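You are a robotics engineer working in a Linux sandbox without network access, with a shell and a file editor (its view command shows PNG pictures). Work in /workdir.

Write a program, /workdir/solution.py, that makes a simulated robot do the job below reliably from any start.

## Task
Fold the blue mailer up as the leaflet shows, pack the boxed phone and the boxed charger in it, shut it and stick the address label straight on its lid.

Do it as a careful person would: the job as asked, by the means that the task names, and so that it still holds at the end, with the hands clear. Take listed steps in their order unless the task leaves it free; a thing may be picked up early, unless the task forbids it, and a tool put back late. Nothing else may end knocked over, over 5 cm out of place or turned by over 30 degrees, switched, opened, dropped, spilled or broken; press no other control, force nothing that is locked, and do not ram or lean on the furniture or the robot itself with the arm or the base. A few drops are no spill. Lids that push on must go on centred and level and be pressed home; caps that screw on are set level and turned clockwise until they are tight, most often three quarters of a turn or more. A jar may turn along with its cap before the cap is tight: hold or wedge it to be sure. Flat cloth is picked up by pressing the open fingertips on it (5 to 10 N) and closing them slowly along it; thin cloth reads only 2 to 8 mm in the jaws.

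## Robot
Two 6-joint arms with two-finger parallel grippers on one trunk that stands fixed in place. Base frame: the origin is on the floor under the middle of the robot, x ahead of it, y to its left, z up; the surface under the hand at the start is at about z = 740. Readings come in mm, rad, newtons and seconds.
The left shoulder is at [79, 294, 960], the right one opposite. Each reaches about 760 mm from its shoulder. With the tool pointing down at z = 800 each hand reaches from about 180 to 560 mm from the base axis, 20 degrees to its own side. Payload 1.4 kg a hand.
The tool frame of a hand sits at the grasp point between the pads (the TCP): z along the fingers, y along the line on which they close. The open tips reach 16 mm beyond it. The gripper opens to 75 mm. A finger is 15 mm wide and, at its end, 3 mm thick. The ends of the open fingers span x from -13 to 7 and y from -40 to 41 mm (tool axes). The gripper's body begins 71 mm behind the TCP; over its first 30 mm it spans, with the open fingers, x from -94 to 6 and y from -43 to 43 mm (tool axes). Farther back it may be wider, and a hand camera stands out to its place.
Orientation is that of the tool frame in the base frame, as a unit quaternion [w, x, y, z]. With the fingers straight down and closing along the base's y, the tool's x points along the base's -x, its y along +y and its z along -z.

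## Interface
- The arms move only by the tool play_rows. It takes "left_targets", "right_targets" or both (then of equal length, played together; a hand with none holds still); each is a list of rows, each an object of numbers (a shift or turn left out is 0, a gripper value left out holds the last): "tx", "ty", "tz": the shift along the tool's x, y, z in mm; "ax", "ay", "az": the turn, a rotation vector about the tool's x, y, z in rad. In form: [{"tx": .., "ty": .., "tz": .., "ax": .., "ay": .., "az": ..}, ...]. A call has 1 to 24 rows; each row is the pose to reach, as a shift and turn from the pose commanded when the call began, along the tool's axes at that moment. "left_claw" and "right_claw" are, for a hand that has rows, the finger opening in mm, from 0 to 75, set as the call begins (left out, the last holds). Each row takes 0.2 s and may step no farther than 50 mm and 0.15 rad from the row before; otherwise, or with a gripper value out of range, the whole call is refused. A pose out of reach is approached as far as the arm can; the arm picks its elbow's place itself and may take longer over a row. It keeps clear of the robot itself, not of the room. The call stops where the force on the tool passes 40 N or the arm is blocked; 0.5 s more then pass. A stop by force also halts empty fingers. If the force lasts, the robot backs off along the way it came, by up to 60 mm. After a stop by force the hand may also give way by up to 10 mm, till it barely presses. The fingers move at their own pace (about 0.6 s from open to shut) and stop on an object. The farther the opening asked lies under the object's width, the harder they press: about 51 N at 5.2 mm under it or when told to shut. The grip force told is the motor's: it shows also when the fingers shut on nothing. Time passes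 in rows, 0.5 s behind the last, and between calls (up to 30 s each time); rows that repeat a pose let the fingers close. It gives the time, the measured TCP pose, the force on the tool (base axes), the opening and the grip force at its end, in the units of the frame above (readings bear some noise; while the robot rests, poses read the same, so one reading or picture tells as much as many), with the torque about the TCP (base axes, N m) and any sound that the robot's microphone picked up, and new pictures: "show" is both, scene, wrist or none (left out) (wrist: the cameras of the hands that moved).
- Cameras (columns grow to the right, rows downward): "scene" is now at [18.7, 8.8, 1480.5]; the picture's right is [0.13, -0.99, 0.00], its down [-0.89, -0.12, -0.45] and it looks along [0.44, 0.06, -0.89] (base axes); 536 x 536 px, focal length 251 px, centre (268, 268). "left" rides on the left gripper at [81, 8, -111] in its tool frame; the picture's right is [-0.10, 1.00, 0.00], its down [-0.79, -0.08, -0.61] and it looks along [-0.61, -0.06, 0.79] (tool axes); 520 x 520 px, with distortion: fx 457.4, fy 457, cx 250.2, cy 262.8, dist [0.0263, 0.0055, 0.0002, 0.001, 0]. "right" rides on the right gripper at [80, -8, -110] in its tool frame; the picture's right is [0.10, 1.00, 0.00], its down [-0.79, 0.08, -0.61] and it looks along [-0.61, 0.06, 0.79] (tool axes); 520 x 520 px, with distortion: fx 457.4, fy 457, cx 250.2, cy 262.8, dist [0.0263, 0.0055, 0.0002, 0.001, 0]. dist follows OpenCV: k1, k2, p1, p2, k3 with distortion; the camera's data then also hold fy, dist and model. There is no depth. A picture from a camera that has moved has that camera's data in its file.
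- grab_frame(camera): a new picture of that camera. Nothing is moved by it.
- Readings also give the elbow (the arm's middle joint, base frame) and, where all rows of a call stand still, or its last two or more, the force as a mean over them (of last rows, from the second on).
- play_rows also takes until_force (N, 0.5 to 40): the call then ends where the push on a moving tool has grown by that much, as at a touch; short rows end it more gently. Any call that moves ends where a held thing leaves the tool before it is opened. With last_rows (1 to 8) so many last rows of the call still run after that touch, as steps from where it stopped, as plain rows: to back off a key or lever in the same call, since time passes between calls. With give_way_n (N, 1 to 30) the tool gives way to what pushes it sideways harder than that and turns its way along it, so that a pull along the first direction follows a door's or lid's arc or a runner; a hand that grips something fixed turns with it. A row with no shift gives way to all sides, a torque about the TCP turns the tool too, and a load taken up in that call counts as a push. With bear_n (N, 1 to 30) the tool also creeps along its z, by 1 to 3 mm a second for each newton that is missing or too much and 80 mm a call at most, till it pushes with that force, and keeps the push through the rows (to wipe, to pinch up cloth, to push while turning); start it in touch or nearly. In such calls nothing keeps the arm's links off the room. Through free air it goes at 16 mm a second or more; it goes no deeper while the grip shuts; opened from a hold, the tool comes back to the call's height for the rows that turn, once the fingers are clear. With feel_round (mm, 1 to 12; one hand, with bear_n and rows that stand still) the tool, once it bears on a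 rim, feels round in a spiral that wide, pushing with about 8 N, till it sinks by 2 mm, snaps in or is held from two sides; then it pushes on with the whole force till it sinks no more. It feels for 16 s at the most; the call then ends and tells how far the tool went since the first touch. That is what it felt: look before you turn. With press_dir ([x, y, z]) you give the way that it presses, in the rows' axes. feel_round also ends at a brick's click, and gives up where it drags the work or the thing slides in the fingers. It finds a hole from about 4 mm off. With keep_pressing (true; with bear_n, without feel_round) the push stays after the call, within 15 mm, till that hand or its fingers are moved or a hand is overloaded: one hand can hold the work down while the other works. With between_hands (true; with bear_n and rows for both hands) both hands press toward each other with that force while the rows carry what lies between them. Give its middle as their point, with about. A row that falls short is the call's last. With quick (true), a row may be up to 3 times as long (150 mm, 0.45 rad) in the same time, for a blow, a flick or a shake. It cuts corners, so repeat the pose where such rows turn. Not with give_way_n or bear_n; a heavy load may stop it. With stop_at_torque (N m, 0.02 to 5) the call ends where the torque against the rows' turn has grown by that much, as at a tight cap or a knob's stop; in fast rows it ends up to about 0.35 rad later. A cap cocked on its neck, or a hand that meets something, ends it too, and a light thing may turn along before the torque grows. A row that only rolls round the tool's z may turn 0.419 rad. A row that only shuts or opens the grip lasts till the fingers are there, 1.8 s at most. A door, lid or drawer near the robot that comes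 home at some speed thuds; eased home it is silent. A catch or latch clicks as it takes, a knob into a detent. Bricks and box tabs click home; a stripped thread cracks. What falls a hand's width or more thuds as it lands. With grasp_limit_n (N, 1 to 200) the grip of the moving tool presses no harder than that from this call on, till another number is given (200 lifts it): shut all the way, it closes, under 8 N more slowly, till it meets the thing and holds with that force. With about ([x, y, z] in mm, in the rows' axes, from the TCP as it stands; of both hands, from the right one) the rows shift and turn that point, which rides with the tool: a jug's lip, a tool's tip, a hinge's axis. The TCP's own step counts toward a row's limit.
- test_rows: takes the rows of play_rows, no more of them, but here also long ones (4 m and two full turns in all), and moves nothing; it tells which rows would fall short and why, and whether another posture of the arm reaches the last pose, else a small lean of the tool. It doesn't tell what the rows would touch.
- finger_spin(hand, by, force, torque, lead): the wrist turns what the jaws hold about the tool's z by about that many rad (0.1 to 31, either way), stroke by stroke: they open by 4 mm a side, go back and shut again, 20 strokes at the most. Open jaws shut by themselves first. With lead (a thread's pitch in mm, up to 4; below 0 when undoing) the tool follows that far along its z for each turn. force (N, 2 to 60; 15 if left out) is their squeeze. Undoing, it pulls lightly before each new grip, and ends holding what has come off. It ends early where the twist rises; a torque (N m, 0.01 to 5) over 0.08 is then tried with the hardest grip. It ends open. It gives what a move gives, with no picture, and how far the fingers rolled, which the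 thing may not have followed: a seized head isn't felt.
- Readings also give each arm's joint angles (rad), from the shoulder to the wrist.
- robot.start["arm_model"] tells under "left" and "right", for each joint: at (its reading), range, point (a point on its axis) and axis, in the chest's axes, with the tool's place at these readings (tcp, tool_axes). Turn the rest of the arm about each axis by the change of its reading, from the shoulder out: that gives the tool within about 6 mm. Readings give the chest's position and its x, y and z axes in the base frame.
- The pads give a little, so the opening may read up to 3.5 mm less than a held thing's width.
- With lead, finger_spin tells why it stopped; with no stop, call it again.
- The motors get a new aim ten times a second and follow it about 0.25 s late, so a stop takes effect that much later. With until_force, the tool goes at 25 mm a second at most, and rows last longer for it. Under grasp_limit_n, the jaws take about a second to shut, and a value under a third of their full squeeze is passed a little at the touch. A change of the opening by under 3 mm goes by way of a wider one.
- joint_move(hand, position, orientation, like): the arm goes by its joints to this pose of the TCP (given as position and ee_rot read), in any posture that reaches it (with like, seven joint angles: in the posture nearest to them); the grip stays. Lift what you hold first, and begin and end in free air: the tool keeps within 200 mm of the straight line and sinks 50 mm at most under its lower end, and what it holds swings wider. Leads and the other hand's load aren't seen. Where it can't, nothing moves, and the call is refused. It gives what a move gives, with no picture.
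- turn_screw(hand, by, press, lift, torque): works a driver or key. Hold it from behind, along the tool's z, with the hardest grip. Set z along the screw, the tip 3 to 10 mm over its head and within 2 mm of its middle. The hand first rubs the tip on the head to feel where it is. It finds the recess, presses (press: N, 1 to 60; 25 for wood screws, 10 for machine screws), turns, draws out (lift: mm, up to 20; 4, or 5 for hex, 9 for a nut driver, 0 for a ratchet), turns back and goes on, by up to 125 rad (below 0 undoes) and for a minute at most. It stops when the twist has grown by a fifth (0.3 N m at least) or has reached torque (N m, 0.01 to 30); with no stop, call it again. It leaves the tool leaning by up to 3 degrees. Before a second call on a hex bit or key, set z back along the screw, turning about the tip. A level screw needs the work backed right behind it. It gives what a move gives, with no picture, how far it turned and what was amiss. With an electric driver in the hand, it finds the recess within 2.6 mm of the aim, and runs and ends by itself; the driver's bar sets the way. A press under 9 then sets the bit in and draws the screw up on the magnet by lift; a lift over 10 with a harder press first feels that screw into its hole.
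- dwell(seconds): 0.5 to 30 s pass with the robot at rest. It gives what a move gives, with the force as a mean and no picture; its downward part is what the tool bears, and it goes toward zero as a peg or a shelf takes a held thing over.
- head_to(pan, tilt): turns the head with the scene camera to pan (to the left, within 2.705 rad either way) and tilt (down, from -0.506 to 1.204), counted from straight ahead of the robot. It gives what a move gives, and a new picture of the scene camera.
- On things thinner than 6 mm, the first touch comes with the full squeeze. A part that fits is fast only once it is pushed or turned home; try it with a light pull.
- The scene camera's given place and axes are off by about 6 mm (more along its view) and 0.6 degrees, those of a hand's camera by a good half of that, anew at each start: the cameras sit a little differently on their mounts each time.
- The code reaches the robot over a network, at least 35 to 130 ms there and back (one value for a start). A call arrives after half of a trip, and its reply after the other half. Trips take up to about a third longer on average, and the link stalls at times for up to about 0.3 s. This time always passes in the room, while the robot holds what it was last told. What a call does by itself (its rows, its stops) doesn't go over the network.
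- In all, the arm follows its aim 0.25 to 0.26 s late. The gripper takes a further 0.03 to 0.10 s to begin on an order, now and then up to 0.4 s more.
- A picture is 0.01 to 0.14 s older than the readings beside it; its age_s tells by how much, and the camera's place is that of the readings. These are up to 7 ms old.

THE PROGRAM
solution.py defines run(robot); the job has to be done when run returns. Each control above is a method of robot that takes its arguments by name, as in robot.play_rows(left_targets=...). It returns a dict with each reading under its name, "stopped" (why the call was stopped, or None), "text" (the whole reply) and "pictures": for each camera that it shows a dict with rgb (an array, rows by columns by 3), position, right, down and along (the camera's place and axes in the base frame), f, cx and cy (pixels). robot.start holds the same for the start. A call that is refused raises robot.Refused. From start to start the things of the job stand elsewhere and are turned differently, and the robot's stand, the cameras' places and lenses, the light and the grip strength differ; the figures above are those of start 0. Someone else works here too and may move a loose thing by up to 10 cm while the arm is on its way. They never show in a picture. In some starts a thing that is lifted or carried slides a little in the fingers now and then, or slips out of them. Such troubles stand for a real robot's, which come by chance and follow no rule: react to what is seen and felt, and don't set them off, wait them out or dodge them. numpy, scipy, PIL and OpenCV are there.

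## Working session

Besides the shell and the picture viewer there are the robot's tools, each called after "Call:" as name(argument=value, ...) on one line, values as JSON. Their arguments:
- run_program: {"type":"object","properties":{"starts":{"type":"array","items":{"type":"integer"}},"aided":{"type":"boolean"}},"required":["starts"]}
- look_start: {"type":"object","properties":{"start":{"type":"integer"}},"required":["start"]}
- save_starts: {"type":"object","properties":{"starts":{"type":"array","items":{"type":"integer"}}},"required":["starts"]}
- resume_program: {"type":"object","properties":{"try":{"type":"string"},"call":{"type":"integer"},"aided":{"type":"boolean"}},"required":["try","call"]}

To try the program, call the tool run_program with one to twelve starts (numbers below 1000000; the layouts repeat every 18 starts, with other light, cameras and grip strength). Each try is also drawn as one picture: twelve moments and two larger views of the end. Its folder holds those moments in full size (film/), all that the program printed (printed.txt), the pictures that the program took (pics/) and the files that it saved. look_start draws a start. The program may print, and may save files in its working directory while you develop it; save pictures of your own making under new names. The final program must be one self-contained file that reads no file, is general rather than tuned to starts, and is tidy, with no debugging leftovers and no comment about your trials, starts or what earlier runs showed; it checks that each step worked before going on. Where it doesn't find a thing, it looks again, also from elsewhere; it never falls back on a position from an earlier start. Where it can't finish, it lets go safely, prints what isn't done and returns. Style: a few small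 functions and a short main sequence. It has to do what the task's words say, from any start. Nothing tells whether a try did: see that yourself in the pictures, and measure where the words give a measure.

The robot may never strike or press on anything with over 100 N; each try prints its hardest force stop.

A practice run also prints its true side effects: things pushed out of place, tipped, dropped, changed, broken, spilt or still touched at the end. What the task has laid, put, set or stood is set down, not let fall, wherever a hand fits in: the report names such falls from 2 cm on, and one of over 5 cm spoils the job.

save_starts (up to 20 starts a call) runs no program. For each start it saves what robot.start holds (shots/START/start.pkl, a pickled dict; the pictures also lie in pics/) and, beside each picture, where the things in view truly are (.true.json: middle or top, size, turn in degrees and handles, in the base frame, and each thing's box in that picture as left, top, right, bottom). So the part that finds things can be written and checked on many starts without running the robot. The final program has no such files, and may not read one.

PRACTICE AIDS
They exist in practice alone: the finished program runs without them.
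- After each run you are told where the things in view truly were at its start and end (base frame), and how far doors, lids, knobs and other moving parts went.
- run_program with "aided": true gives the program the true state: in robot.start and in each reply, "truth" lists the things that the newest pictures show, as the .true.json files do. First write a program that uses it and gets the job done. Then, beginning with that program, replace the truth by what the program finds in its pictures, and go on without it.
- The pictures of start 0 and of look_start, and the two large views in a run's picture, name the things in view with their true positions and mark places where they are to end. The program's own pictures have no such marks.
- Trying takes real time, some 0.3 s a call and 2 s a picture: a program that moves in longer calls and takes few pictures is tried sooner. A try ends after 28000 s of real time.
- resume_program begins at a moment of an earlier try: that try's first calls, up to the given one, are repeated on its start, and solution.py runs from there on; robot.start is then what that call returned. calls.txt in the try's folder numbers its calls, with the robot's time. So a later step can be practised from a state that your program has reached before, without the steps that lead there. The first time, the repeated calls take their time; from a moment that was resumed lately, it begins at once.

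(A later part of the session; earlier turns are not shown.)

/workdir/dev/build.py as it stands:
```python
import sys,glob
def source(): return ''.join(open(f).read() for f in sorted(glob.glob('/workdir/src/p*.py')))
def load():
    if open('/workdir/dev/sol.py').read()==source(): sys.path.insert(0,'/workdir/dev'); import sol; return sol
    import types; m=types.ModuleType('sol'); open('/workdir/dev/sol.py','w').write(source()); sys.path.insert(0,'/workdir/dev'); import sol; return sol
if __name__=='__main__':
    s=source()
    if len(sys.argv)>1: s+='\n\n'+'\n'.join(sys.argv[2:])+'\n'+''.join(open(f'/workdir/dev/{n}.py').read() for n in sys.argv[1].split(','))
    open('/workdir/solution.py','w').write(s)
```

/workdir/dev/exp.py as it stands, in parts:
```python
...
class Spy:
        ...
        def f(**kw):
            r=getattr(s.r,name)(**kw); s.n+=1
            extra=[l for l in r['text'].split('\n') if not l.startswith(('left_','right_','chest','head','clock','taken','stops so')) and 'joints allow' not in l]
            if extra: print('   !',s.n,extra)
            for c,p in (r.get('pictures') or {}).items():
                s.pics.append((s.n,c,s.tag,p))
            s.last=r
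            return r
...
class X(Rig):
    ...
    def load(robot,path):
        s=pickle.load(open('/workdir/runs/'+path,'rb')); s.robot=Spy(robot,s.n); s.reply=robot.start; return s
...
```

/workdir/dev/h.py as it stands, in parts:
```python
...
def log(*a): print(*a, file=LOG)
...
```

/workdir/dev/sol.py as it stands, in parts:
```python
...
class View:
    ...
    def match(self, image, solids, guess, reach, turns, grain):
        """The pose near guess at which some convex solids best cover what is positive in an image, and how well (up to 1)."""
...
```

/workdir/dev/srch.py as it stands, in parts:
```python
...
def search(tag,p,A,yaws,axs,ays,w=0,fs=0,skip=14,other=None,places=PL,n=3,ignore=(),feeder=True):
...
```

```bash
cd /workdir; cat dev/sl.sh; grep '^===' runs/099_start107/log.txt; awk '/^=== 5/,/^=== 6/' runs/099_start107/log.txt | head -60 | cut -c1-190
```

```text
#!/bin/bash
# sl.sh RUN START FROM_CALL TO_CALL 'angles regex' [drop regex]: compact log of a call range, with only some angles
awk -v a=$3 -v b=$4 '($1+0>=a && $1+0<=b) || ($1=="!" && $2+0>=a && $2+0<=b)' /workdir/runs/$1_start$2/log.txt | grep -v "${6:-/travel:\|/press:\|/lift:}" | python3 -c "
import sys,re
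for l in sys.stdin:
    l=re.sub(r' +',' ',l.strip()).replace('[ ','[').replace(' ]',']').replace('step/','')
    l=re.sub(r' (\w+)=-?\d+',lambda m:m.group(0) if re.fullmatch('$5',m.group(1)) else '',l)
    l=re.sub(r'(-?\d+)\.(\d?)(?=[ \]])',lambda m:str(round(float(m.group(0)))),l)
    print(l[:170])"
=== 0 start the front wall (call 59, clock 119, real 100, cpu 7) M[362 111 -16.5] 
=== 1 raise the back wall (call 166, clock 303, real 245, cpu 14) M[365 40 1.0] F=22
=== 2 fold the back wall (call 194, clock 360, real 301, cpu 17) M[367 37 -2.1] F=12 B=37
=== 3 lift the front wall (call 212, clock 402, real 345, cpu 18) M[367 37 -1.9] F=13 rbe=-13 lbe=-13 B=85
=== 4 fold the front wall (call 226, clock 429, real 374, cpu 19) M[367 37 -1.9] F=23 rbe=-12 lbe=-12 B=64
=== 5 fold the left front ear (call 249, clock 470, real 426, cpu 21) M[368 37 -2.0] lfe=-9 F=83 rbe=-9 rfe=-9 lbe=-9 B=62 Lid=-2
=== stop fold the left front ear FAILED Trouble('it does not work') M[388 22 -7.0] lfe=16 F=83 rbe=-9 rfe=-9 lbe=-9 B=71 [{'name': 'address label', 'centre': [393.0, 434.0, 815.0], 'size': [60.0, 80.0, 0.0], 'yaw': -82.0, 'tilt': 0, 'foot_top_z': [815.0, 816.0]}, {'name': 'label feeder', 'centre': [435.0, 440.0, 777.0], 'size': [120.0, 118.0, 75.0], 'yaw': -82.0, 'tilt': 0, 'foot_top_z': [740.0, 815.0]}]
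=== 5 fold the left front ear (call 249, clock 470, real 426, cpu 21) M[368 37 -2.0] lfe=-9 F=83 rbe=-9 rfe=-9 lbe=-9 B=62 Lid=-2
250 release/lift:550             r [  -6.3 -205.7   35.2] e[1.1 1.8 2.7] w66 g0 r3 | M[367 37 -1.9] lfe=-9 F=83 rbe=-9 rfe=-9 lbe=-9 B=62 Lid=-2
251 stand_by/travel:482          r [  23.  -190.6  234. ] e[-0.7  1.5  0.7] w75 g0 r5 | M[367 37 -2.0] lfe=-9 F=83 rbe=-9 rfe=-9 lbe=-9 B=62 Lid=-2
252 travel/travel:482            r [-12.5 -39.   85.7] e[-2.5 -1.  -3.3] w0 g38 r3 | M[367 37 -1.9] lfe=-9 F=83 rbe=-9 rfe=-9 lbe=-9 B=62 Lid=-2
254   TRACK ['s', 'r'] err [0.3 0.1 -0.4] ri:4/0 rt:4/-0 ro:-3/0 rbe:-12/-9 Tk:-4/0 (0.2s)
256 hold/press:541               r [-11.8 -38.3   8.5] e[-1.8 -0.3 -1.5] w0 g38 r5 | M[368 38 -1.9] lfe=-9 F=83 rbe=-9 rfe=-9 lbe=-9 B=62 Lid=-2
257 hold/press:542               r [-14.1 -39.    6.2] e[-4.1 -1.   2.2] w0 g38 r21 | M[369 38 -2.2] lfe=-9 F=83 rbe=-9 rfe=-9 lbe=-9 B=63 Lid=-2
259 travel/travel:482            l [-86.4 147.9  33.2] e[-5.9 -1.9 -1.8] w0 g40 r3 | M[369 38 -2.2] lfe=-9 F=83 rbe=-9 rfe=-9 lbe=-9 B=63 Lid=-2
261 step/fold_ear:1246           l [-77.3 114.4  22.4] e[ 3.2 -0.4  2.4] w0 g40 r4 | M[369 38 -2.2] lfe=-9 F=83 rbe=-9 rfe=-9 lbe=-9 B=63 Lid=-2
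262 step/fold_ear:1247           l [-68.  123.8  18.3] e[ 1.5  1.1 -1.7] w0 g40 r4 | M[369 38 -2.2] lfe=-9 F=83 rbe=-9 rfe=-9 lbe=-9 B=63 Lid=-2
263 fold_ear/follow:555          l [-49.9 125.7  19.2] e[ 2.9 -0.  -0.8] w0 g40 r5 | M[369 38 -2.2] lfe=9 F=83 rbe=-9 rfe=-9 lbe=-9 B=63 Lid=-2
264 fold_ear/follow:555          l [-38.  117.7  21.2] e[-2.5 -2.4 -0.8] w0 g40 r6 | M[369 38 -2.2] lfe=29 F=88 rbe=-9 rfe=-9 lbe=-9 B=63 Lid=-2
265 fold_ear/follow:555          l [-40.5 105.8  21.1] e[-14.9  -3.2  -3.7] w0 g40 r7 | M[369 38 -2.2] lfe=32 F=95 rbe=-9 rfe=-9 lbe=-9 B=63 Lid=-2
266 fold_ear/follow:555          l [-18.1 109.1  29.2] e[7.5 0.1 4.4] w0 g40 r4 | M[380 36 -8.4] lfe=26 F=96 rbe=-9 rfe=-9 lbe=-9 B=64 Lid=-2
267 fold_ear/follow:555          l [-18.9 108.6  29.3] e[ 6.7 -0.4  4.5] w0 g40 r3 | M[380 36 -8.4] lfe=26 F=96 rbe=-9 rfe=-9 lbe=-9 B=64 Lid=-2
268 fold_ear/follow:555          l [-25.5  96.9  27.4] e[-1.4  2.3 -0.1] w0 g40 r7 | M[380 36 -8.6] lfe=20 F=97 rbe=-9 rfe=-9 lbe=-9 B=64 Lid=-2
269 step/fold_ear:1250           l [-64.4  59.7  16.9] e[-15.6   0.5  -6.8] w0 g40 r5 | M[380 36 -8.6] lfe=13 F=83 rbe=-9 rfe=-9 lbe=-9 B=64
270 step/fold_ear:1251           l [-16.3  79.5  64.7] e[-7.6  0.2 -4.1] w0 g40 r4 | M[384 36 -11.1] lfe=13 F=99 rbe=-9 rfe=-9 lbe=-9 B=65
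271 travel/travel:482            l [-127.5   60.5   49.4] e[-2.  -1.5  1.4] w0 g40 r4 | M[384 36 -11.1] lfe=13 F=83 rbe=-9 rfe=-9 lbe=-9 B=65
272 fold_ear/right_wall:1262     l [-51.8  59.   49.6] e[12.2 -1.   1.6] w0 g40 r5 | M[384 36 -11.1] lfe=13 F=83 rbe=-9 rfe=-9 lbe=-9 B=65
273 fold_ear/right_wall:1263     l [-82.2 100.5  62.9] e[-0.2  0.5 -0.1] w0 g40 r5 | M[384 36 -11.1] lfe=13 F=83 rbe=-9 rfe=-9 lbe=-9 B=65
274 stand_by/travel:481          l [-72.6 109.7  71.6] e[-0.2  0.4 -2.5] w0 g40 r2 | M[384 36 -11.1] lfe=13 F=83 rbe=-9 rfe=-9 lbe=-9 B=65
276 stand_by/travel:482          l [  9.7 193.4 230.3] e[ 0.5  0.1 -3. ] w75 g0 r3 | M[384 36 -11.1] lfe=13 F=83 rbe=-9 rfe=-9 lbe=-9 B=65
278   TRACK ['s', 'l'] err [0.1 -2.5 -0.2] lfe:13/13 rt:4/-0 ro:-4/0 lt:5/0 F:83/83 rfe:-5/-9 li:5/0 Tk:-3/0 (0.9s)
279 release/lift:550             r [-15.5 -38.9  91.7] e[2.3 0.2 0.6] w0 g38 r3 | M[384 36 -11.0] lfe=13 F=83 rbe=-9 rfe=-9 lbe=-9 B=65
280 stand_by/travel:481          r [-15.4 -38.9  91.7] e[2.4 0.2 0.6] w0 g37 r2 | M[384 36 -11.0] lfe=13 F=83 rbe=-9 rfe=-9 lbe=-9 B=65
281 stand_by/travel:482          r [  55.6 -186.4  234.3] e[ 1.5 -0.6  1. ] w75 g0 r5 | M[384 36 -11.0] lfe=13 F=83 rbe=-9 rfe=-9 lbe=-9 B=65
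283 travel/travel:482            l [  1.1 239.3  19.4] e[ 1.1 -0.7 -0.6] w0 g38 r3 | M[384 36 -11.0] lfe=13 F=83 rbe=-9 rfe=-9 lbe=-9 B=65
285   TRACK ['s', 'l'] err [0.7 -0.2 -0.1] rt:4/-0 ro:-4/0 (0.1s)
287 travel/travel:482            r [  -2.8 -240.6   18. ] e[-2.8 -0.6 -2. ] w0 g35 r3 | M[384 36 -11.0] lfe=13 F=83 rbe=-9 rfe=-9 lbe=-9 B=65
289   TRACK ['s', 'r'] err [0.3 0.1 -0.3] lt:5/0 rfe:-6/-9 li:5/0 Tk:-3/0 (0.1s)
291 slide_mailer/together:1069   l [ -0.  240.4   4.9] e[-0.   0.4 -1.1] w0 g38 r6 | M[384 36 -11.0] lfe=13 F=83 rbe=-9 rfe=-9 lbe=-9 B=65
291 slide_mailer/together:1069   r [  -0.2 -240.5    4.9] e[-0.2 -0.5 -1.1] w0 g35 r7 | M[384 36 -11.0] lfe=13 F=83 rbe=-9 rfe=-9 lbe=-9 B=65
292 slide_mailer/together:1069   l [  2.3 224.4   1.2] e[ 2.3 -1.6  1.2] w0 g38 r4 | M[383 29 -11.0] lfe=13 F=83 rbe=-9 rfe=-9 lbe=-9 B=65
292 slide_mailer/together:1069   r [  -0.8 -231.1    1.5] e[-0.8 -5.1  1.5] w0 g35 r6 | M[383 29 -11.0] lfe=13 F=83 rbe=-9 rfe=-9 lbe=-9 B=65
293 slide_mailer/together:1069   l [-40.  220.8   1.3] e[11.3  0.6  1.3] w0 g38 r7 | M[369 31 -4.0] lfe=13 F=83 rbe=-9 rfe=-9 lbe=-9 B=65
293 slide_mailer/together:1069   r [  11.3 -230.     1.6] e[-26.4  -7.1   1.6] w0 g35 r10 | M[369 31 -4.0] lfe=13 F=83 rbe=-9 rfe=-9 lbe=-9 B=65
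294 line_up/slide_mailer:1083    l [-55.9 218.6   0.9] e[-4.7 -1.6  0.9] w0 g37 r5 | M[378 31 2.0] lfe=13 F=83 rbe=-9 rfe=-9 lbe=-9 B=65
294 line_up/slide_mailer:1083    r [  47.8 -222.9    1.4] e[10.   0.1  1.4] w0 g35 r3 | M[378 31 2.0] lfe=13 F=83 rbe=-9 rfe=-9 lbe=-9 B=65
295 line_up/slide_mailer:1083    l [-60.3 218.5   1.7] e[-9.  -1.7  1.7] w0 g38 r3 | M[377 32 3.0] lfe=13 F=83 rbe=-9 rfe=-9 lbe=-9 B=65
295 line_up/slide_mailer:1083    r [  49.  -221.7    1.4] e[11.2  1.3  1.4] w0 g34 r6 | M[377 32 3.0] lfe=13 F=83 rbe=-9 rfe=-9 lbe=-9 B=65
296 slide_mailer/together:1069   l [  0.9 243.   25.6] e[ 0.9 -1.   0.6] w0 g38 r3 | M[377 32 3.0] lfe=13 F=83 rbe=-9 rfe=-9 lbe=-9 B=65
296 slide_mailer/together:1069   r [   0.7 -244.4   25. ] e[ 0.7 -0.4  0. ] w0 g35 r3 | M[377 32 3.0] lfe=13 F=83 rbe=-9 rfe=-9 lbe=-9 B=65
297 stand_by/travel:481          l [  1.1 243.   25.6] e[ 1.1 -1.   0.6] w0 g38 r2 | M[377 32 3.0] lfe=13 F=83 rbe=-9 rfe=-9 lbe=-9 B=65
298 stand_by/travel:482          l [ 17.2 193.5 235.2] e[0.8 0.7 2. ] w75 g0 r4 | M[377 32 3.0] lfe=13 F=83 rbe=-9 rfe=-9 lbe=-9 B=65
299 stand_by/travel:481          r [   7.  -239.    51.5] e[ 0.4 -0.  -0.1] w0 g35 r2 | M[377 32 3.0] lfe=13 F=83 rbe=-9 rfe=-9 lbe=-9 B=65
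301 stand_by/travel:482          r [  16.7 -192.9  233.6] e[ 0.2 -0.   0.3] w75 g0 r3 | M[377 32 3.0] lfe=13 F=83 rbe=-9 rfe=-9 lbe=-9 B=65
304   TRACK ['s', 'l', 'r'] err [0.4 0.1 -0.4] ri:4/0 rt:4/-0 ro:-4/0 lo:-4/0 lt:4/-0 li:4/-0 (0.3s)
305 travel/travel:482            r [-13.4 -37.4  86.8] e[-3.4  0.6 -2.2] w0 g37 r2 | M[377 32 2.8] lfe=13 F=82 rbe=-9 rfe=-9 lbe=-9 B=67
307   TRACK ['s', 'r'] err [0.6 0.2 -0.3] ri:4/0 rt:5/-0 ro:-3/0 lt:3/-0 li:3/-0 Tk:-4/0 (0.2s)
309 hold/press:541               r [-13.9 -38.7   8.1] e[-3.9 -0.7 -1.9] w0 g36 r5 | M[378 32 2.8] lfe=13 F=82 rbe=-9 rfe=-9 lbe=-9 B=67
310 hold/press:542               r [-16.6 -39.2   6.3] e[-6.6 -1.2  2.3] w0 g37 r20 | M[378 32 2.8] lfe=13 F=82 rbe=-9 rfe=-9 lbe=-9 B=67
311 hold/press:546               r [-10.3 -37.6  17.1] e[-0.3  0.4  1.1] w0 g36 r6 | M[378 32 2.8] lfe=13 F=82 rbe=-9 rfe=-9 lbe=-9 B=67
313 hold/press:541               r [ -4.5 -37.1   8.8] e[ 0.9  0.  -1.2] w0 g37 r5 | M[378 32 2.8] lfe=13 F=82 rbe=-9 rfe=-9 lbe=-9 B=67
314 hold/press:542               r [ -6.3 -38.5   6.2] e[-0.9 -1.3  2.2] w0 g37 r20 | M[378 32 2.8] lfe=13 F=82 rbe=-9 rfe=-9 lbe=-9 B=67
317 travel/travel:482            l [-86.4 149.1  32.5] e[-5.9 -0.7 -2.5] w0 g35 r4 | M[378 32 2.8] lfe=13 F=82 rbe=-9 rfe=-9 lbe=-9 B=67
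319 step/fold_ear:1246           l [-82.5 113.8  21. ] e[-2. -1.  1.] w0 g35 r5 | M[378 33 2.8] lfe=13 F=82 rbe=-9 rfe=-9 lbe=-9 B=67
320 step/fold_ear:1247           l [-67.8 123.   19.3] e[ 1.7  0.3 -0.7] w0 g35 r3 | M[378 33 2.8] lfe=13 F=82 rbe=-9 rfe=-9 lbe=-9 B=67
321 fold_ear/follow:555          l [-44.1 126.2  22.2] e[8.7 0.4 2.2] w0 g36 r4 | M[378 33 2.8] lfe=17 F=82 rbe=-9 rfe=-9 lbe=-9 B=67
322 fold_ear/follow:555          l [-50.5 125.6  18.3] e[ 2.4 -0.2 -1.7] w0 g35 r5 | M[378 33 2.8] lfe=13 F=82 rbe=-9 rfe=-9 lbe=-9 B=67
```

```bash
cd /workdir; cat dev/ears.py; cat dev/earopt.py; cat dev/fine.py
```

```text
import sys,re,glob
# ears.py RUN: per ear: max angle (wall then, tip error) -> rest
for run in sys.argv[1:]:
  for d in sorted(glob.glob(f'/workdir/runs/{run}_start*')):
    out=[];cur=None
    for l in open(d+'/log.txt'):
        m=re.match(r'=== (\d+) fold the (\w)\w+ (\w)\w+ ear',l)
        if l.startswith('==='):
            if cur and cur[2]:
                b=max(cur[2]); rest=(re.search(rf' {cur[0]}=(-?\d+)',l) or [0,0])[1]; w=(re.search(rf' {cur[1]}=(-?\d+)',l) or [0,0])[1]
                out.append(f'{cur[0]} {b[0]}(w{b[1]} e{b[2]})>{rest} w{w}')
            cur=(m[2]+m[3]+'e',m[3].upper(),[]) if m else None
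        m=re.match(r'\s*(\d+) (\S+)\s+([lr]) \[(.*?)\] e\[(.*?)\] w(\d+) g(-?\d+)',l)
        if m and cur:
            g=lambda k:int((re.search(rf' {k}=(-?\d+)',l) or [0,0])[1])
            cur[2].append((g(cur[0]),g(cur[1]),','.join('%.0f'%float(x) for x in m[5].split())))
    print(d.split('start')[-1],' | '.join(out))
from fine import *
wall=sys.argv[1]; end=ENDS[wall]; ear=(wall+' ear',1); C=cloud(0); up=16-C[:,2]
ST=[(-12,78),(15,80),(45,80),(70,78),(95,74),(120,68),(140,63),(155,60)]
r,h=float(sys.argv[2]),float(sys.argv[3])
grid=[(a,b,c) for a in range(-40,91,10) for b in range(-35,36,5) for c in range(20,56,5)]
cost=[];info=[]
for th,W in ST:
    A={'front':80,'back':68,('front ear',1):85 if end>0 else 0}; A.update({wall:W,ear:th}); F=folded(A)
    others=[F]+([folded({**A,'back':62}),folded({**A,'back':78})] if end<0 else [folded({**A,'back':W+6}),folded({**A,'back':W-6})])
    face=apply(F[ear],[end*(51.6+h),90+r,0]); n=-F[ear][:3,2]; row=[];inf=[]
    for g in grid:
        R=tilt(*g); tipc=C[up<6]@R.T-16*R[:,2]; tip=face-n*(tipc@n).min(); T=at(tip,R); P=apply(T,C)
        floor=P[up>12,2].min()-3
        if floor<6: row.append(-50); inf.append(None); continue
        e=(pdist(P[up>12],F,ear)/np.minimum(up[up>12]/20,3)).min()
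        w=pdist(P,F,wall).min()
        o=min(pdist(P,G,k).min() for G in others for k in (['back',('wing',1),'lid','tuck',('back ear',1)] if end<0 else [('wing',1),'lid','tuck','front',('front ear',1)]))
        sc=min(2.5*e+2,w+4,o-2,floor-2,12)
        m=p=None
        if sc>-6: m=reach(T); p=plate(T,0); sc=min(sc,100*m-2,p+6)
        row.append(sc if m is not None else -30); inf.append((tip,e,w,o,floor,m,p))
    cost.append(-np.array(row)); info.append(inf)
G=np.array(grid,float); D=cdist(G*[.6,1,1],G*[.6,1,1]); acc=np.exp(cost[0]/4); back=[]
for c in cost[1:]:
    tot=acc[:,None]+(D/45)**2; back.append(tot.argmin(0)); acc=tot.min(0)+np.exp(c/4)
k=[acc.argmin()]
for b in back[::-1]: k.insert(0,b[k[0]])
for (th,W),j,c,inf in zip(ST,k,cost,info):
    tip,*rest=inf[j]; print(th,W,grid[j],tip,'score %.1f best %.1f'%(-c[j],-c.min()),'ear %.1f wall %.0f other %.0f floor %.0f reach %.2f plate %.0f'%tuple(rest))
"""fine gripper/box geometry for designing paths (uses src)"""
import build,sys; S=build.load(); from sol import *
from scipy.spatial import ConvexHull
np.set_printoptions(precision=1,suppress=True,linewidth=200)
def skin(V,step=5.):
    V=np.array(V,float); out=[]
    for s in ConvexHull(V).simplices:
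        a,b,c=V[s]; n=int(max(np.linalg.norm(a-b),np.linalg.norm(a-c),np.linalg.norm(b-c))/step)+1
        out+=[a+(b-a)*i/n+(c-a)*j/n for i in range(n+1) for j in range(n+1-i)]
    out=np.array(out); _,i=np.unique(np.round(out/step),axis=0,return_index=True); return np.r_[out[i],V]
def bx(x,y,z): return [(a,b,c) for a in x for b in y for c in z]
def cyl(c0,c1,r):
    c0,c1=np.array(c0,float),np.array(c1,float); d=(c1-c0)/np.linalg.norm(c1-c0); u=np.cross(d,[.3,.5,.8]); u/=np.linalg.norm(u); v=np.cross(d,u)
    return [c+r*(np.cos(a)*u+np.sin(a)*v) for c in (c0,c1) for a in np.arange(12)*np.pi/6]
FING=np.r_[skin(bx((-6,6),(0,3),(16,))+bx((-40,6),(0,10),(-25,)),4),skin(bx((-40,6),(0,10),(-25,))+bx((-70,6),(0,24),(-62,)),7),skin(bx((-90,6),(0,24),(-71,-62)),12)]
REST=np.r_[skin(bx((-70,-20),(-57,57),(-73,-88)),12),skin(bx((-94,6),(-43,43),(-71,-101)),12),skin(cyl([-44,0,-100],[-44,0,-195],30),16),skin(bx((72,105),(-6,22),(-138,-105)),14),skin(bx((-20,80),(-4,4),(-128,-120)),14)]
def cloud(w): f=FING+[0,w/2,0]; return np.r_[f,f*[1,-1,1],REST]
POLY={}
for n,(*_,A) in PANELS.items():
    A=A[ConvexHull(A).vertices]; E=np.roll(A,-1,0)-A; N=np.c_[E[:,1],-E[:,0]]/np.linalg.norm(E,axis=1)[:,None]; POLY[n]=(N,(A*N).sum(1))
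def pdist(P,F,n):
    """signed distance of points (mailer frame) to a panel"""
    Q=apply(inv(F[n]),P); N,c=POLY[n]; d=(Q[:,:2]@N.T-c).max(1); h=np.abs(Q[:,2]-1.5)-1.5
    return np.where((d>0)|(h>0),np.hypot(np.maximum(d,0),np.maximum(h,0)),np.maximum(d,h))
PLATE=stack([block(np.eye(4),[-77,-420,815],[162,420,858],12),block(np.eye(4),[-50,-50,873],[50,50,1500],30)])
class Stub: 
    def __init__(s,h): s.hand,s.load=h,np.zeros((0,4))
def balls(h,q,w): return Arm.balls(Stub(h),q,w)
def placed(T,side,x,y,yaw=0): F=np.diag([1.,side,1,1]); return on_table(x,y,yaw)@F@T@F
def reach(T,sides=(1,-1),xs=(365,390),ys=(20,50),yaws=(-3,3)):
    return min(margin(HAND[s],placed(T,s,x,y,a)) for s in sides for x in xs for y in ys for a in yaws)
def plate(T,w,sides=(1,-1),x=360,y=35): return min(clearance(PLATE,balls(HAND[s],ik(HAND[s],placed(T,s,x,y)),w)).min() for s in sides)
```

```bash
cd /workdir; cat > dev/ears2.py <<'E'
import sys,re,glob,numpy as np
# ears2.py RUN STEP: per follow call: ear angle, wall, tip radius along the ear, off
run,st=sys.argv[1],int(sys.argv[2]); key,wall,end={5:('lfe','F',-1),6:('rfe','F',-1),7:('rbe','B',1),8:('lbe','B',1)}[st]
for d in sorted(glob.glob(f'/workdir/runs/{run}_start*')):
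    out=[];on=False
    for l in open(d+'/log.txt'):
        if l.startswith('==='): on=l.startswith(f'=== {st} ')
        m=re.match(r'\s*(\d+) (\S+)\s+([lr]) \[(.*?)\] e\[(.*?)\] w(\d+) g(-?\d+)',l)
        if m and on and 'follow' in m[2]:
            g=lambda k:int((re.search(rf' {k}=(-?\d+)',l) or [0,0])[1])
            p=np.array(m[4].split(),float); e=np.array(m[5].split(),float); a=np.radians(g(key)); W=np.radians(g(wall))
            u=51.6+(p[2]-1.5)/np.tan(W)-end*p[0]; v=abs(p[1])-90
            out.append(f'{g(key)}/w{g(wall)} r{u*np.sin(a)+v*np.cos(a):.0f} o{u*np.cos(a)-v*np.sin(a):.0f} z{p[2]:.0f} e{np.linalg.norm(e):.0f}')
    k=int(d.split('start')[-1]); print(k,k%18,' | '.join(out[:7]))
E
for s in 5 6 7 8; do echo step $s; python3 dev/ears2.py 099 $s; done
```

```text
step 5
100 10 7/w83 r34 o-1 z17 e4 | 21/w83 r28 o-0 z16 e11 | 32/w95 r31 o0 z19 e5 | 35/w94 r23 o-0 z17 e14 | 32/w95 r25 o12 z24 e4 | 18/w96 r6 o13 z22 e13 | 18/w98 r7 o20 z29 e5
101 11 17/w82 r37 o-7 z19 e4 | 37/w85 r32 o-6 z20 e4 | 69/w85 r31 o-8 z25 e2 | 98/w81 r30 o-7 z28 e2
103 13 14/w83 r36 o-4 z21 e4 | 30/w90 r30 o-3 z22 e4 | 58/w92 r27 o-5 z22 e5 | 97/w83 r31 o-8 z30 e3
105 15 17/w83 r35 o-2 z21 e7 | 11/w83 r34 o-2 z20 e4 | 30/w89 r32 o-2 z20 e3 | 43/w94 r28 o-3 z23 e8 | 65/w93 r31 o-6 z27 e2 | 101/w81 r35 o-11 z33 e7 | 100/w80 r31 o-10 z28 e1
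106 16 14/w83 r36 o-3 z20 e5 | 29/w87 r33 o-2 z20 e3 | 47/w94 r25 o-3 z21 e10 | 59/w93 r31 o-2 z26 e2 | 98/w82 r32 o-8 z29 e3
107 17 9/w83 r36 o-2 z19 e3 | 29/w88 r31 o-1 z21 e4 | 32/w95 r18 o-0 z21 e16 | 26/w96 r31 o19 z29 e9 | 26/w96 r30 o19 z29 e8 | 20/w97 r14 o19 z27 e3 | 17/w82 r38 o-1 z22 e9
90 0 14/w84 r33 o-2 z16 e8 | 13/w84 r32 o-2 z16 e7 | 13/w84 r31 o-3 z17 e7 | 29/w87 r28 o-2 z15 e10 | 33/w93 r29 o-2 z17 e7 | 46/w93 r32 o-4 z20 e8 | 75/w93 r30 o-9 z21 e5
91 1 13/w83 r34 o-4 z14 e7 | 14/w83 r33 o-3 z17 e6 | 32/w91 r28 o-3 z16 e9 | 36/w93 r29 o-3 z17 e7 | 49/w93 r34 o-5 z20 e9 | 73/w91 r32 o-8 z21 e5 | 106/w80 r35 o-11 z27 e6
92 2 15/w83 r36 o-5 z19 e3 | 30/w91 r30 o-4 z19 e5 | 60/w92 r26 o-7 z20 e8 | 74/w91 r37 o-9 z30 e10 | 75/w89 r37 o-9 z29 e9 | 99/w81 r32 o-10 z29 e2
93 3 24/w84 r31 o-7 z15 e9 | 25/w84 r31 o-7 z17 e9 | 25/w84 r30 o-8 z18 e8 | 49/w91 r27 o-8 z16 e9 | 51/w91 r29 o-8 z17 e8 | 60/w91 r31 o-9 z20 e10 | 82/w88 r35 o-9 z20 e10
95 5 15/w84 r35 o-5 z17 e5 | 32/w93 r29 o-4 z18 e7 | 35/w94 r30 o-4 z18 e5 | 67/w92 r27 o-7 z19 e7 | 74/w91 r36 o-7 z27 e8 | 74/w90 r35 o-7 z27 e7 | 99/w82 r34 o-8 z29 e4
97 7 14/w84 r37 o-5 z20 e4 | 31/w87 r33 o-3 z20 e4 | 64/w88 r28 o-7 z21 e5 | 99/w82 r30 o-9 z29 e2
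step 6
100 10 6/w83 r41 o-6 z15 e8 | 14/w83 r36 o-5 z22 e3 | 27/w83 r34 o-4 z20 e7 | 32/w93 r34 o-4 z23 e1 | 54/w93 r30 o-5 z22 e6 | 80/w89 r19 o-7 z18 e15 | 100/w82 r48 o-8 z43 e22
101 11 14/w82 r35 o-5 z19 e3 | 35/w89 r33 o-4 z23 e2 | 59/w90 r29 o-6 z23 e5 | 95/w83 r32 o-7 z30 e3
103 13 16/w84 r35 o-5 z21 e4 | 33/w90 r32 o-2 z22 e2 | 57/w91 r28 o-4 z23 e5 | 93/w84 r28 o-5 z27 e2
105 15 13/w83 r40 o-4 z16 e7 | 14/w83 r35 o-5 z20 e3 | 32/w87 r35 o-2 z21 e2 | 60/w87 r32 o-4 z20 e5 | 86/w86 r28 o-5 z23 e5
106 16 9/w84 r37 o0 z20 e6 | 26/w84 r34 o2 z21 e2 | 32/w93 r22 o3 z22 e12 | 48/w93 r28 o2 z25 e3 | 85/w90 r26 o-2 z27 e2
107 17 
90 0 8/w84 r42 o-6 z14 e9 | 16/w84 r36 o-5 z22 e5 | 23/w85 r34 o-4 z15 e11 | 46/w85 r36 o-5 z24 e5 | 49/w85 r28 o-5 z16 e13 | 81/w85 r47 o-7 z43 e24 | 49/w85 r30 o-7 z13 e16
91 1 9/w83 r41 o-4 z16 e7 | 11/w83 r36 o-4 z21 e2 | 25/w83 r36 o-2 z19 e7 | 35/w84 r36 o-2 z22 e1 | 48/w85 r29 o-3 z19 e10 | 81/w85 r43 o-5 z37 e19 | 44/w84 r32 o-4 z15 e15
92 2 16/w83 r36 o-5 z21 e4 | 40/w85 r35 o-4 z24 e3 | 68/w85 r31 o-5 z27 e4 | 99/w82 r32 o-6 z31 e5
93 3 11/w84 r38 o0 z20 e7 | 6/w84 r36 o-1 z19 e2 | 28/w85 r33 o2 z22 e3 | 32/w93 r22 o2 z22 e12 | 59/w93 r32 o-1 z27 e4 | 94/w84 r29 o-6 z28 e2
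95 5 15/w84 r37 o-4 z20 e5 | 33/w86 r36 o-3 z23 e2 | 63/w87 r32 o-6 z25 e1 | 96/w83 r30 o-7 z29 e2
97 7 15/w84 r35 o-4 z21 e4 | 30/w90 r32 o-2 z24 e3 | 54/w93 r28 o-3 z24 e4 | 91/w85 r27 o-5 z27 e3
step 7
100 10 24/w84 r43 o-8 z10 e16 | 18/w84 r32 o-9 z26 e7 | 14/w84 r33 o-8 z24 e4 | 50/w85 r42 o-9 z15 e12 | 46/w84 r34 o-9 z24 e2 | 72/w84 r43 o-9 z18 e13 | 71/w84 r30 o-9 z28 e5
101 11 16/w83 r37 o-7 z18 e4 | 40/w83 r35 o-7 z19 e4 | 71/w83 r37 o-6 z25 e4 | 92/w81 r34 o-5 z27 e2
103 13 16/w84 r36 o-7 z20 e3 | 41/w86 r33 o-8 z23 e2 | 72/w86 r33 o-8 z26 e2 | 95/w84 r30 o-6 z28 e1
105 15 17/w82 r39 o-8 z15 e7 | 16/w82 r35 o-8 z24 e4 | 38/w86 r36 o-7 z20 e4 | 65/w86 r36 o-7 z23 e4 | 87/w85 r30 o-6 z24 e5
106 16 17/w84 r37 o-7 z19 e4 | 37/w87 r35 o-6 z21 e2 | 68/w87 r33 o-5 z25 e3 | 90/w86 r30 o-4 z28 e1
107 17 
90 0 10/w84 r38 o-7 z16 e5 | 43/w84 r42 o-8 z11 e14 | 50/w84 r31 o-8 z31 e10 | 46/w84 r34 o-8 z26 e4 | 68/w84 r42 o-8 z16 e13 | 71/w84 r32 o-8 z30 e5 | 86/w84 r36 o-7 z20 e11
91 1 10/w84 r38 o-7 z19 e3 | 45/w84 r42 o-8 z15 e11 | 45/w84 r33 o-8 z26 e5 | 67/w84 r43 o-8 z18 e12 | 70/w84 r28 o-8 z32 e9 | 70/w84 r32 o-8 z29 e4 | 87/w84 r34 o-7 z24 e7
92 2 15/w84 r36 o-6 z18 e4 | 42/w84 r34 o-6 z23 e1 | 73/w84 r36 o-6 z24 e4 | 94/w82 r33 o-6 z27 e3
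93 3 15/w83 r35 o-8 z19 e2 | 39/w83 r34 o-7 z20 e3 | 71/w83 r36 o-7 z26 e3 | 92/w82 r33 o-5 z27 e2
95 5 13/w84 r38 o-6 z17 e5 | 38/w85 r34 o-6 z23 e2 | 67/w85 r34 o-7 z25 e1 | 94/w84 r30 o-6 z26 e2
97 7 16/w84 r36 o-7 z19 e3 | 42/w86 r34 o-8 z23 e1 | 72/w86 r35 o-7 z26 e4 | 94/w84 r31 o-7 z29 e2
step 8
100 10 27/w82 r31 o-13 z11 e9 | 28/w85 r27 o-13 z22 e7 | 27/w86 r30 o-14 z21 e3 | 56/w86 r34 o-12 z15 e9 | 59/w86 r28 o-12 z26 e7 | 56/w86 r30 o-14 z24 e3 | 83/w86 r35 o-10 z20 e9
101 11 17/w83 r36 o-7 z20 e2 | 38/w84 r35 o-5 z22 e1 | 66/w84 r34 o-6 z26 e1 | 91/w83 r32 o-4 z29 e2
103 13 16/w84 r36 o-7 z19 e3 | 39/w84 r35 o-6 z21 e2 | 65/w84 r33 o-6 z23 e2 | 88/w84 r29 o-4 z26 e2
105 15 16/w83 r33 o-8 z22 e3 | 34/w88 r30 o-7 z24 e6 | 42/w88 r34 o-5 z24 e3 | 66/w88 r30 o-6 z28 e4 | 89/w87 r25 o-4 z29 e4
106 16 16/w84 r36 o-6 z18 e4 | 38/w84 r36 o-6 z20 e3 | 68/w84 r35 o-5 z25 e3 | 90/w84 r32 o-4 z27 e2
107 17 
90 0 17/w83 r33 o-9 z14 e6 | 16/w83 r31 o-9 z22 e4 | 39/w88 r30 o-7 z17 e6 | 45/w88 r31 o-6 z21 e4 | 71/w88 r30 o-6 z22 e5 | 95/w86 r28 o-4 z24 e5
91 1 26/w82 r31 o-17 z13 e7 | 33/w83 r28 o-17 z20 e3 | 62/w88 r29 o-16 z14 e8 | 65/w88 r25 o-16 z24 e6 | 87/w87 r26 o-13 z20 e7 | 88/w85 r28 o-13 z22 e6 | 104/w84 r27 o-8 z23 e6
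92 2 19/w83 r35 o-9 z18 e3 | 46/w84 r34 o-8 z19 e3 | 70/w84 r34 o-8 z23 e2 | 92/w81 r31 o-6 z27 e1
93 3 8/w83 r30 o-7 z17 e7 | 14/w83 r32 o-7 z19 e3 | 24/w87 r26 o-6 z20 e13 | 46/w88 r33 o-5 z19 e6 | 68/w87 r25 o-6 z24 e8 | 71/w87 r30 o-6 z22 e4 | 101/w81 r27 o-5 z26 e7
95 5 15/w84 r34 o-5 z16 e5 | 37/w84 r33 o-4 z18 e4 | 67/w84 r34 o-5 z22 e3 | 92/w83 r30 o-4 z24 e4
97 7 17/w84 r36 o-8 z18 e4 | 40/w84 r36 o-7 z19 e4 | 67/w84 r34 o-6 z24 e1 | 90/w83 r31 o-5 z26 e2
```

```bash
cd /workdir/dev; cat > lag.py <<'E'
import sys,glob,pickle,numpy as np
np.set_printoptions(precision=0,suppress=True,linewidth=200)
def records(path):
    with open(path,'rb') as f:
        while f.peek(1): yield pickle.load(f)
rows=[]
for run in sys.argv[1:]:
  for d in sorted(glob.glob(f'/workdir/runs/{run}_start*')):
    k=int(d.split('start')[-1]); R=list(records(d+'/servo.pkl')); s=f'{k%18:2d} {k:3d}'
    for h in ('left','right'):
        r=[x for x in R if x[1]==h and 'travel' in x[2] and not np.abs(x[7]).any()]
        lag=np.array([x[5]-x[4] for x in r])*1e3; way=np.array([x[6] for x in r])
        up=[np.median(lag[way[:,j]>.9,j]) for j in range(6)]; dn=[np.median(lag[way[:,j]<-.9,j]) for j in range(6)]
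        s+=f' | {h[0]} drag '+' '.join('%3.0f'%((a-b)/2) for a,b in zip(up,dn))+' bias '+' '.join('%3.0f'%((a+b)/2) for a,b in zip(up,dn))
    rows.append(s)
print('\n'.join(sorted(rows)))
E
python3 lag.py 098 099
```

```text
numpy/_core/fromnumeric.py:3860: RuntimeWarning: Mean of empty slice.
  return _methods._mean(a, axis=axis, dtype=dtype,
numpy/_core/_methods.py:144: RuntimeWarning: invalid value encountered in scalar divide
  ret = ret.dtype.type(ret / rcount)
Traceback (most recent call last):
  File "/workdir/dev/lag.py", line 13, in <module>
    up=[np.median(lag[way[:,j]>.9,j]) for j in range(6)]; dn=[np.median(lag[way[:,j]<-.9,j]) for j in range(6)]
                      ~~~^^^^^
IndexError: too many indices for array: array is 1-dimensional, but 2 were indexed
```

```bash
cd /workdir/dev; sed -i 's/^        lag=np.array/        if len(r)<15: continue\n        lag=np.array/' lag.py; python3 lag.py 098 099 2>/dev/null
```

```text
 0  72 | l drag   5  11   8   6   7   6 bias   1  -0  -2   2   1   0 | r drag   5  13  10   7   7   8 bias   0  -1  -1  -1  -1  -0
 0  90 | l drag   4  11  10   8   8   7 bias   0  -1  -4   3   1  -2 | r drag   5  12   9   7   8   8 bias  -1  -1  -1  -2  -3  -1
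 1  73 | l drag   5  10   9   8   9   7 bias  -1  -1  -2   0  -2  -1 | r drag   6  12  10   9   5   6 bias  -1   1  -2   0  -1  -1
 1  91 | l drag   5  10  12   8   9   8 bias   0  -0  -2   4   1   1 | r drag   6  13   9   7   5   7 bias  -1  -3   2  -3  -3  -2
 2  92 | l drag   6  11   8   8   8   6 bias  -1  -0  -2  -1  -2  -1 | r drag   5  14   9   7   9   8 bias  -1  -0  -1  -2  -1  -1
 3  75 | l drag   4  12   8   6  11   5 bias   1  -4  -3  10   6   1 | r drag   3  12   8   8   8   7 bias   1  -2  -0  -2  -2  -0
 3  93 | l drag   5   9   5   8   8   5 bias   1  -1  -3  22   5   8 | r drag   4  10  11   8   7   6 bias   0  -0  -1  -2  -2   0
 4  76 | l drag   5  13   9   5   8   6 bias  -1  -1  -1   1  -3  -0 | r drag   6  12   9   8   7   6 bias  -1  -1  -2  -0  -2  -3
 5  95 | l drag   4   8   8   7  10   8 bias   0  -1   1   0   2   1 | r drag   4  11  10   8   7   8 bias   0  -1  -2   1  -1  -0
 6  78 | l drag   5  10   9   6   9   7 bias   1   1  -3   0   0   0 | r drag   4  10  10   9   7   8 bias  -0  -1  -0  -1  -2   1
 7  97 | l drag   6  12   9   8   9   6 bias   1  -1  -0  -2  -1   1 | r drag   5  12   8   5   9   7 bias   0  -1  -1   0  -1  -0
 8  80 | l drag   4  12   8   7   6   6 bias   1  -1  -3   1   0   0 | r drag   5  12   8   5   6   8 bias   0  -1  -1   1  -0   0
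 9  81 | l drag   4   9   8   5   9   6 bias  -0   0  -6   7  -0   1 | r drag   6  13  10   8   7   7 bias  -1  -2  -2  -1  -2  -0
10 100 | l drag   3  11   8   6   9   6 bias   1  -3  -1   3   2  -2 | r drag   4  12   8   6   8   9 bias  -1  -3   0  -3  -3  -2
11  83 | l drag   4  11   9   7   8   8 bias  -1   0  -1  -1  -2  -0 | r drag   5  13   9   7   7   8 bias  -1  -0  -2  -1  -2  -0
11 101 | l drag   4  11   8   8   6   7 bias   2  -0  -3   0  -0  -0 | r drag   5  12  11   6   7   7 bias   0  -0  -2   0  -0  -0
13 103 | l drag   5  11  10   7   9   8 bias  -0  -0  -0  -1  -1  -1 | r drag   6  11   9   7   8   6 bias  -0  -0  -2   0  -2  -0
14  86 | l drag   5  11   9   6   8   7 bias  -0  -2  -3   5   0   0 | r drag   5  13   8   8   7   8 bias  -0  -2  -2   0  -2   0
15  87
15 105 | l drag   4  10   7   6   8   7 bias   0   2  -1   0   0   0 | r drag   4  12   9   7   9   8 bias  -1  -4  -0  -1  -2  -0
16  88 | l drag   4  14   9   7   9   9 bias   0   0  -2   1  -2  -1 | r drag   4  10   9   8   9   8 bias   0  -1   0  -2  -0  -1
16 106 | l drag   4  11   8   7   8   7 bias   1  -0  -1  -1  -0   0 | r drag   4  13  10   6   7   8 bias  -0   0  -2  -1  -0   0
17  89 | l drag   5   9  10   5  12   7 bias   1  -1  -9  21  11  -2 | r drag   4  12   8   6   7   6 bias  -1  -2   1  -4  -2  -1
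17 107 | l drag   6  10   8   8   9   8 bias  -0  -1  -1   1  -1  -1 | r drag   4  12  10   9   6   6 bias  -0  -1  -1  -0  -0   0
```

```bash
cd /workdir/dev; cat > lag2.py <<'E'
import sys,glob,pickle,numpy as np
def records(path):
    with open(path,'rb') as f:
        while f.peek(1): yield pickle.load(f)
DRAG = np.array([6, 16, 11, 7, 3, 8])
R=list(records(f'/workdir/runs/{sys.argv[1]}/servo.pkl')); h=sys.argv[2]
out=[]
for x in R:
    if x[1]==h and 'stand_by' in x[2] and '482' in x[2]:
        e=(x[5]-x[4])*1e3-np.array([5,11,9,7,8,7])*x[6]
        out.append(f'{x[0]}:'+','.join('%.0f'%v for v in e))
print('  '.join(out))
E
python3 lag2.py 099_start93 left; echo; python3 lag2.py 099_start90 right; echo;  python3 lag2.py 099_start90 left; grep '^===' ../runs/099_start93/log.txt | cut -c1-50;  grep '^===' ../runs/099_start90/log.txt | cut -c1-50; grep '   !' ../runs/099_start93/log.txt | cut -c1-220 | head -20
```

```text
57:5,-4,2,-1,2,5  79:1,-4,-0,7,-3,0  104:-2,-2,2,0,-1,-3  124:5,17,-38,37,9,18  142:1,9,-33,38,6,15  172:4,19,-53,53,9,19  189:6,12,-38,51,10,15  203:0,19,-48,46,6,16  215:-2,12,-34,48,9,17  227:4,7,-31,55,10,21  254:1,10,-39,46,8,16  289:3,-3,-32,37,11,15  346:4,14,-28,33,-1,17  376:4,15,-34,42,10,12  477:7,10,-28,34,11,19  550:-8,1,13,-14,-18,-5  622:-10,-7,11,-11,-16,-5  695:-16,0,7,-6,-25,-17

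57:0,-0,-3,-1,-0,5  75:-3,-0,-1,-2,-2,-6  93:-3,4,-10,7,-3,-2  194:-20,-29,10,-13,-29,-18  231:-20,-20,-4,-5,-21,-22  260:-15,-26,-3,-4,-23,-15  289:-20,-30,10,-12,-24,-17  381:-10,-11,1,-11,-16,-12  431:4,-4,2,-12,3,6  455:-0,-1,8,-7,-1,-2  483:-0,-3,-3,3,-2,3  510:1,-1,2,-1,-3,-3  545:3,-1,-4,-1,2,-1  563:-0,-6,3,-1,2,-1  586:-3,-4,3,-4,-3,4  626:4,3,-12,3,1,5  687:-0,-0,-1,-1,-2,-2

56:-4,4,-2,-3,-5,-1  74:0,-2,5,-5,-6,-1  92:-1,-5,-0,6,-2,-3  122:-1,-4,-2,3,2,1  139:-1,-5,4,-3,-1,0  153:4,19,-39,32,11,10  166:14,2,-20,17,13,9  189:13,6,-31,21,17,15  226:10,5,-36,29,20,4  294:9,1,-32,27,12,9  319:7,2,-25,23,10,9  376:-1,1,-14,7,-9,-3  436:-7,-18,11,-18,-13,-5  456:-2,-1,-3,3,-1,-5  484:0,-1,2,2,0,-1  511:0,2,-5,2,-7,-1  539:-0,1,-9,4,2,-2  568:1,-1,-4,-1,-2,-1  630:-1,0,-7,6,1,-2  686:-0,-2,0,-1,-2,-0
=== 0 start the front wall (call 60, clock 122, re
=== 1 raise the back wall (call 146, clock 265, re
=== 2 fold the back wall (call 174, clock 322, rea
=== 3 lift the front wall (call 191, clock 358, re
=== 4 fold the front wall (call 229, clock 430, re
=== 5 fold the left front ear (call 256, clock 474
=== 6 fold the right front ear (call 291, clock 53
=== 7 fold the right back ear (call 321, clock 598
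=== 8 fold the left back ear (call 343, clock 649,
=== 9 fold the left wall (call 378, clock 721, rea
=== stop fold the left wall FAILED Trouble('it doe
=== 0 start the front wall (call 60, clock 122, re
=== 1 raise the back wall (call 96, clock 188, rea
=== 2 fold the back wall (call 124, clock 247, rea
=== 3 lift the front wall (call 141, clock 285, re
=== 4 fold the front wall (call 168, clock 338, re
=== 5 fold the left front ear (call 191, clock 382
=== 6 fold the right front ear (call 228, clock 45
=== 7 fold the right back ear (call 262, clock 519
=== 8 fold the left back ear (call 291, clock 580,
=== 9 fold the left wall (call 321, clock 649, rea
=== 10 fold the right wall (call 378, clock 757, r
=== 11 pack the phone (call 433, clock 857, real 9
=== 12 pack the charger (call 494, clock 983, real
=== 13 fold the left wing (call 521, clock 1034, r
=== 14 fold the right wing (call 541, clock 1070, 
=== 15 fold the tuck flap (call 565, clock 1115, r
=== 16 shut the lid (call 588, clock 1163, real 12
=== 17 press the lid home (call 628, clock 1213, r
=== 18 stick the label on (call 628, clock 1213, r
=== stop END M[379 40 3.8] lt=86 lo=90 ri=90 li=93
   ! 120 ['stopped in row 7 (left hand): the held thing left the tool; the commanded pose is now the measured one']
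   ! 543 ['stopped in row 7 (left hand): the force on the tool passed its limit at 40 N (the readings are from after the stop); the commanded pose is now the measured one']
   ! 664 ['stopped in row 4 (left hand): the held thing left the tool; the commanded pose is now the measured one']
```

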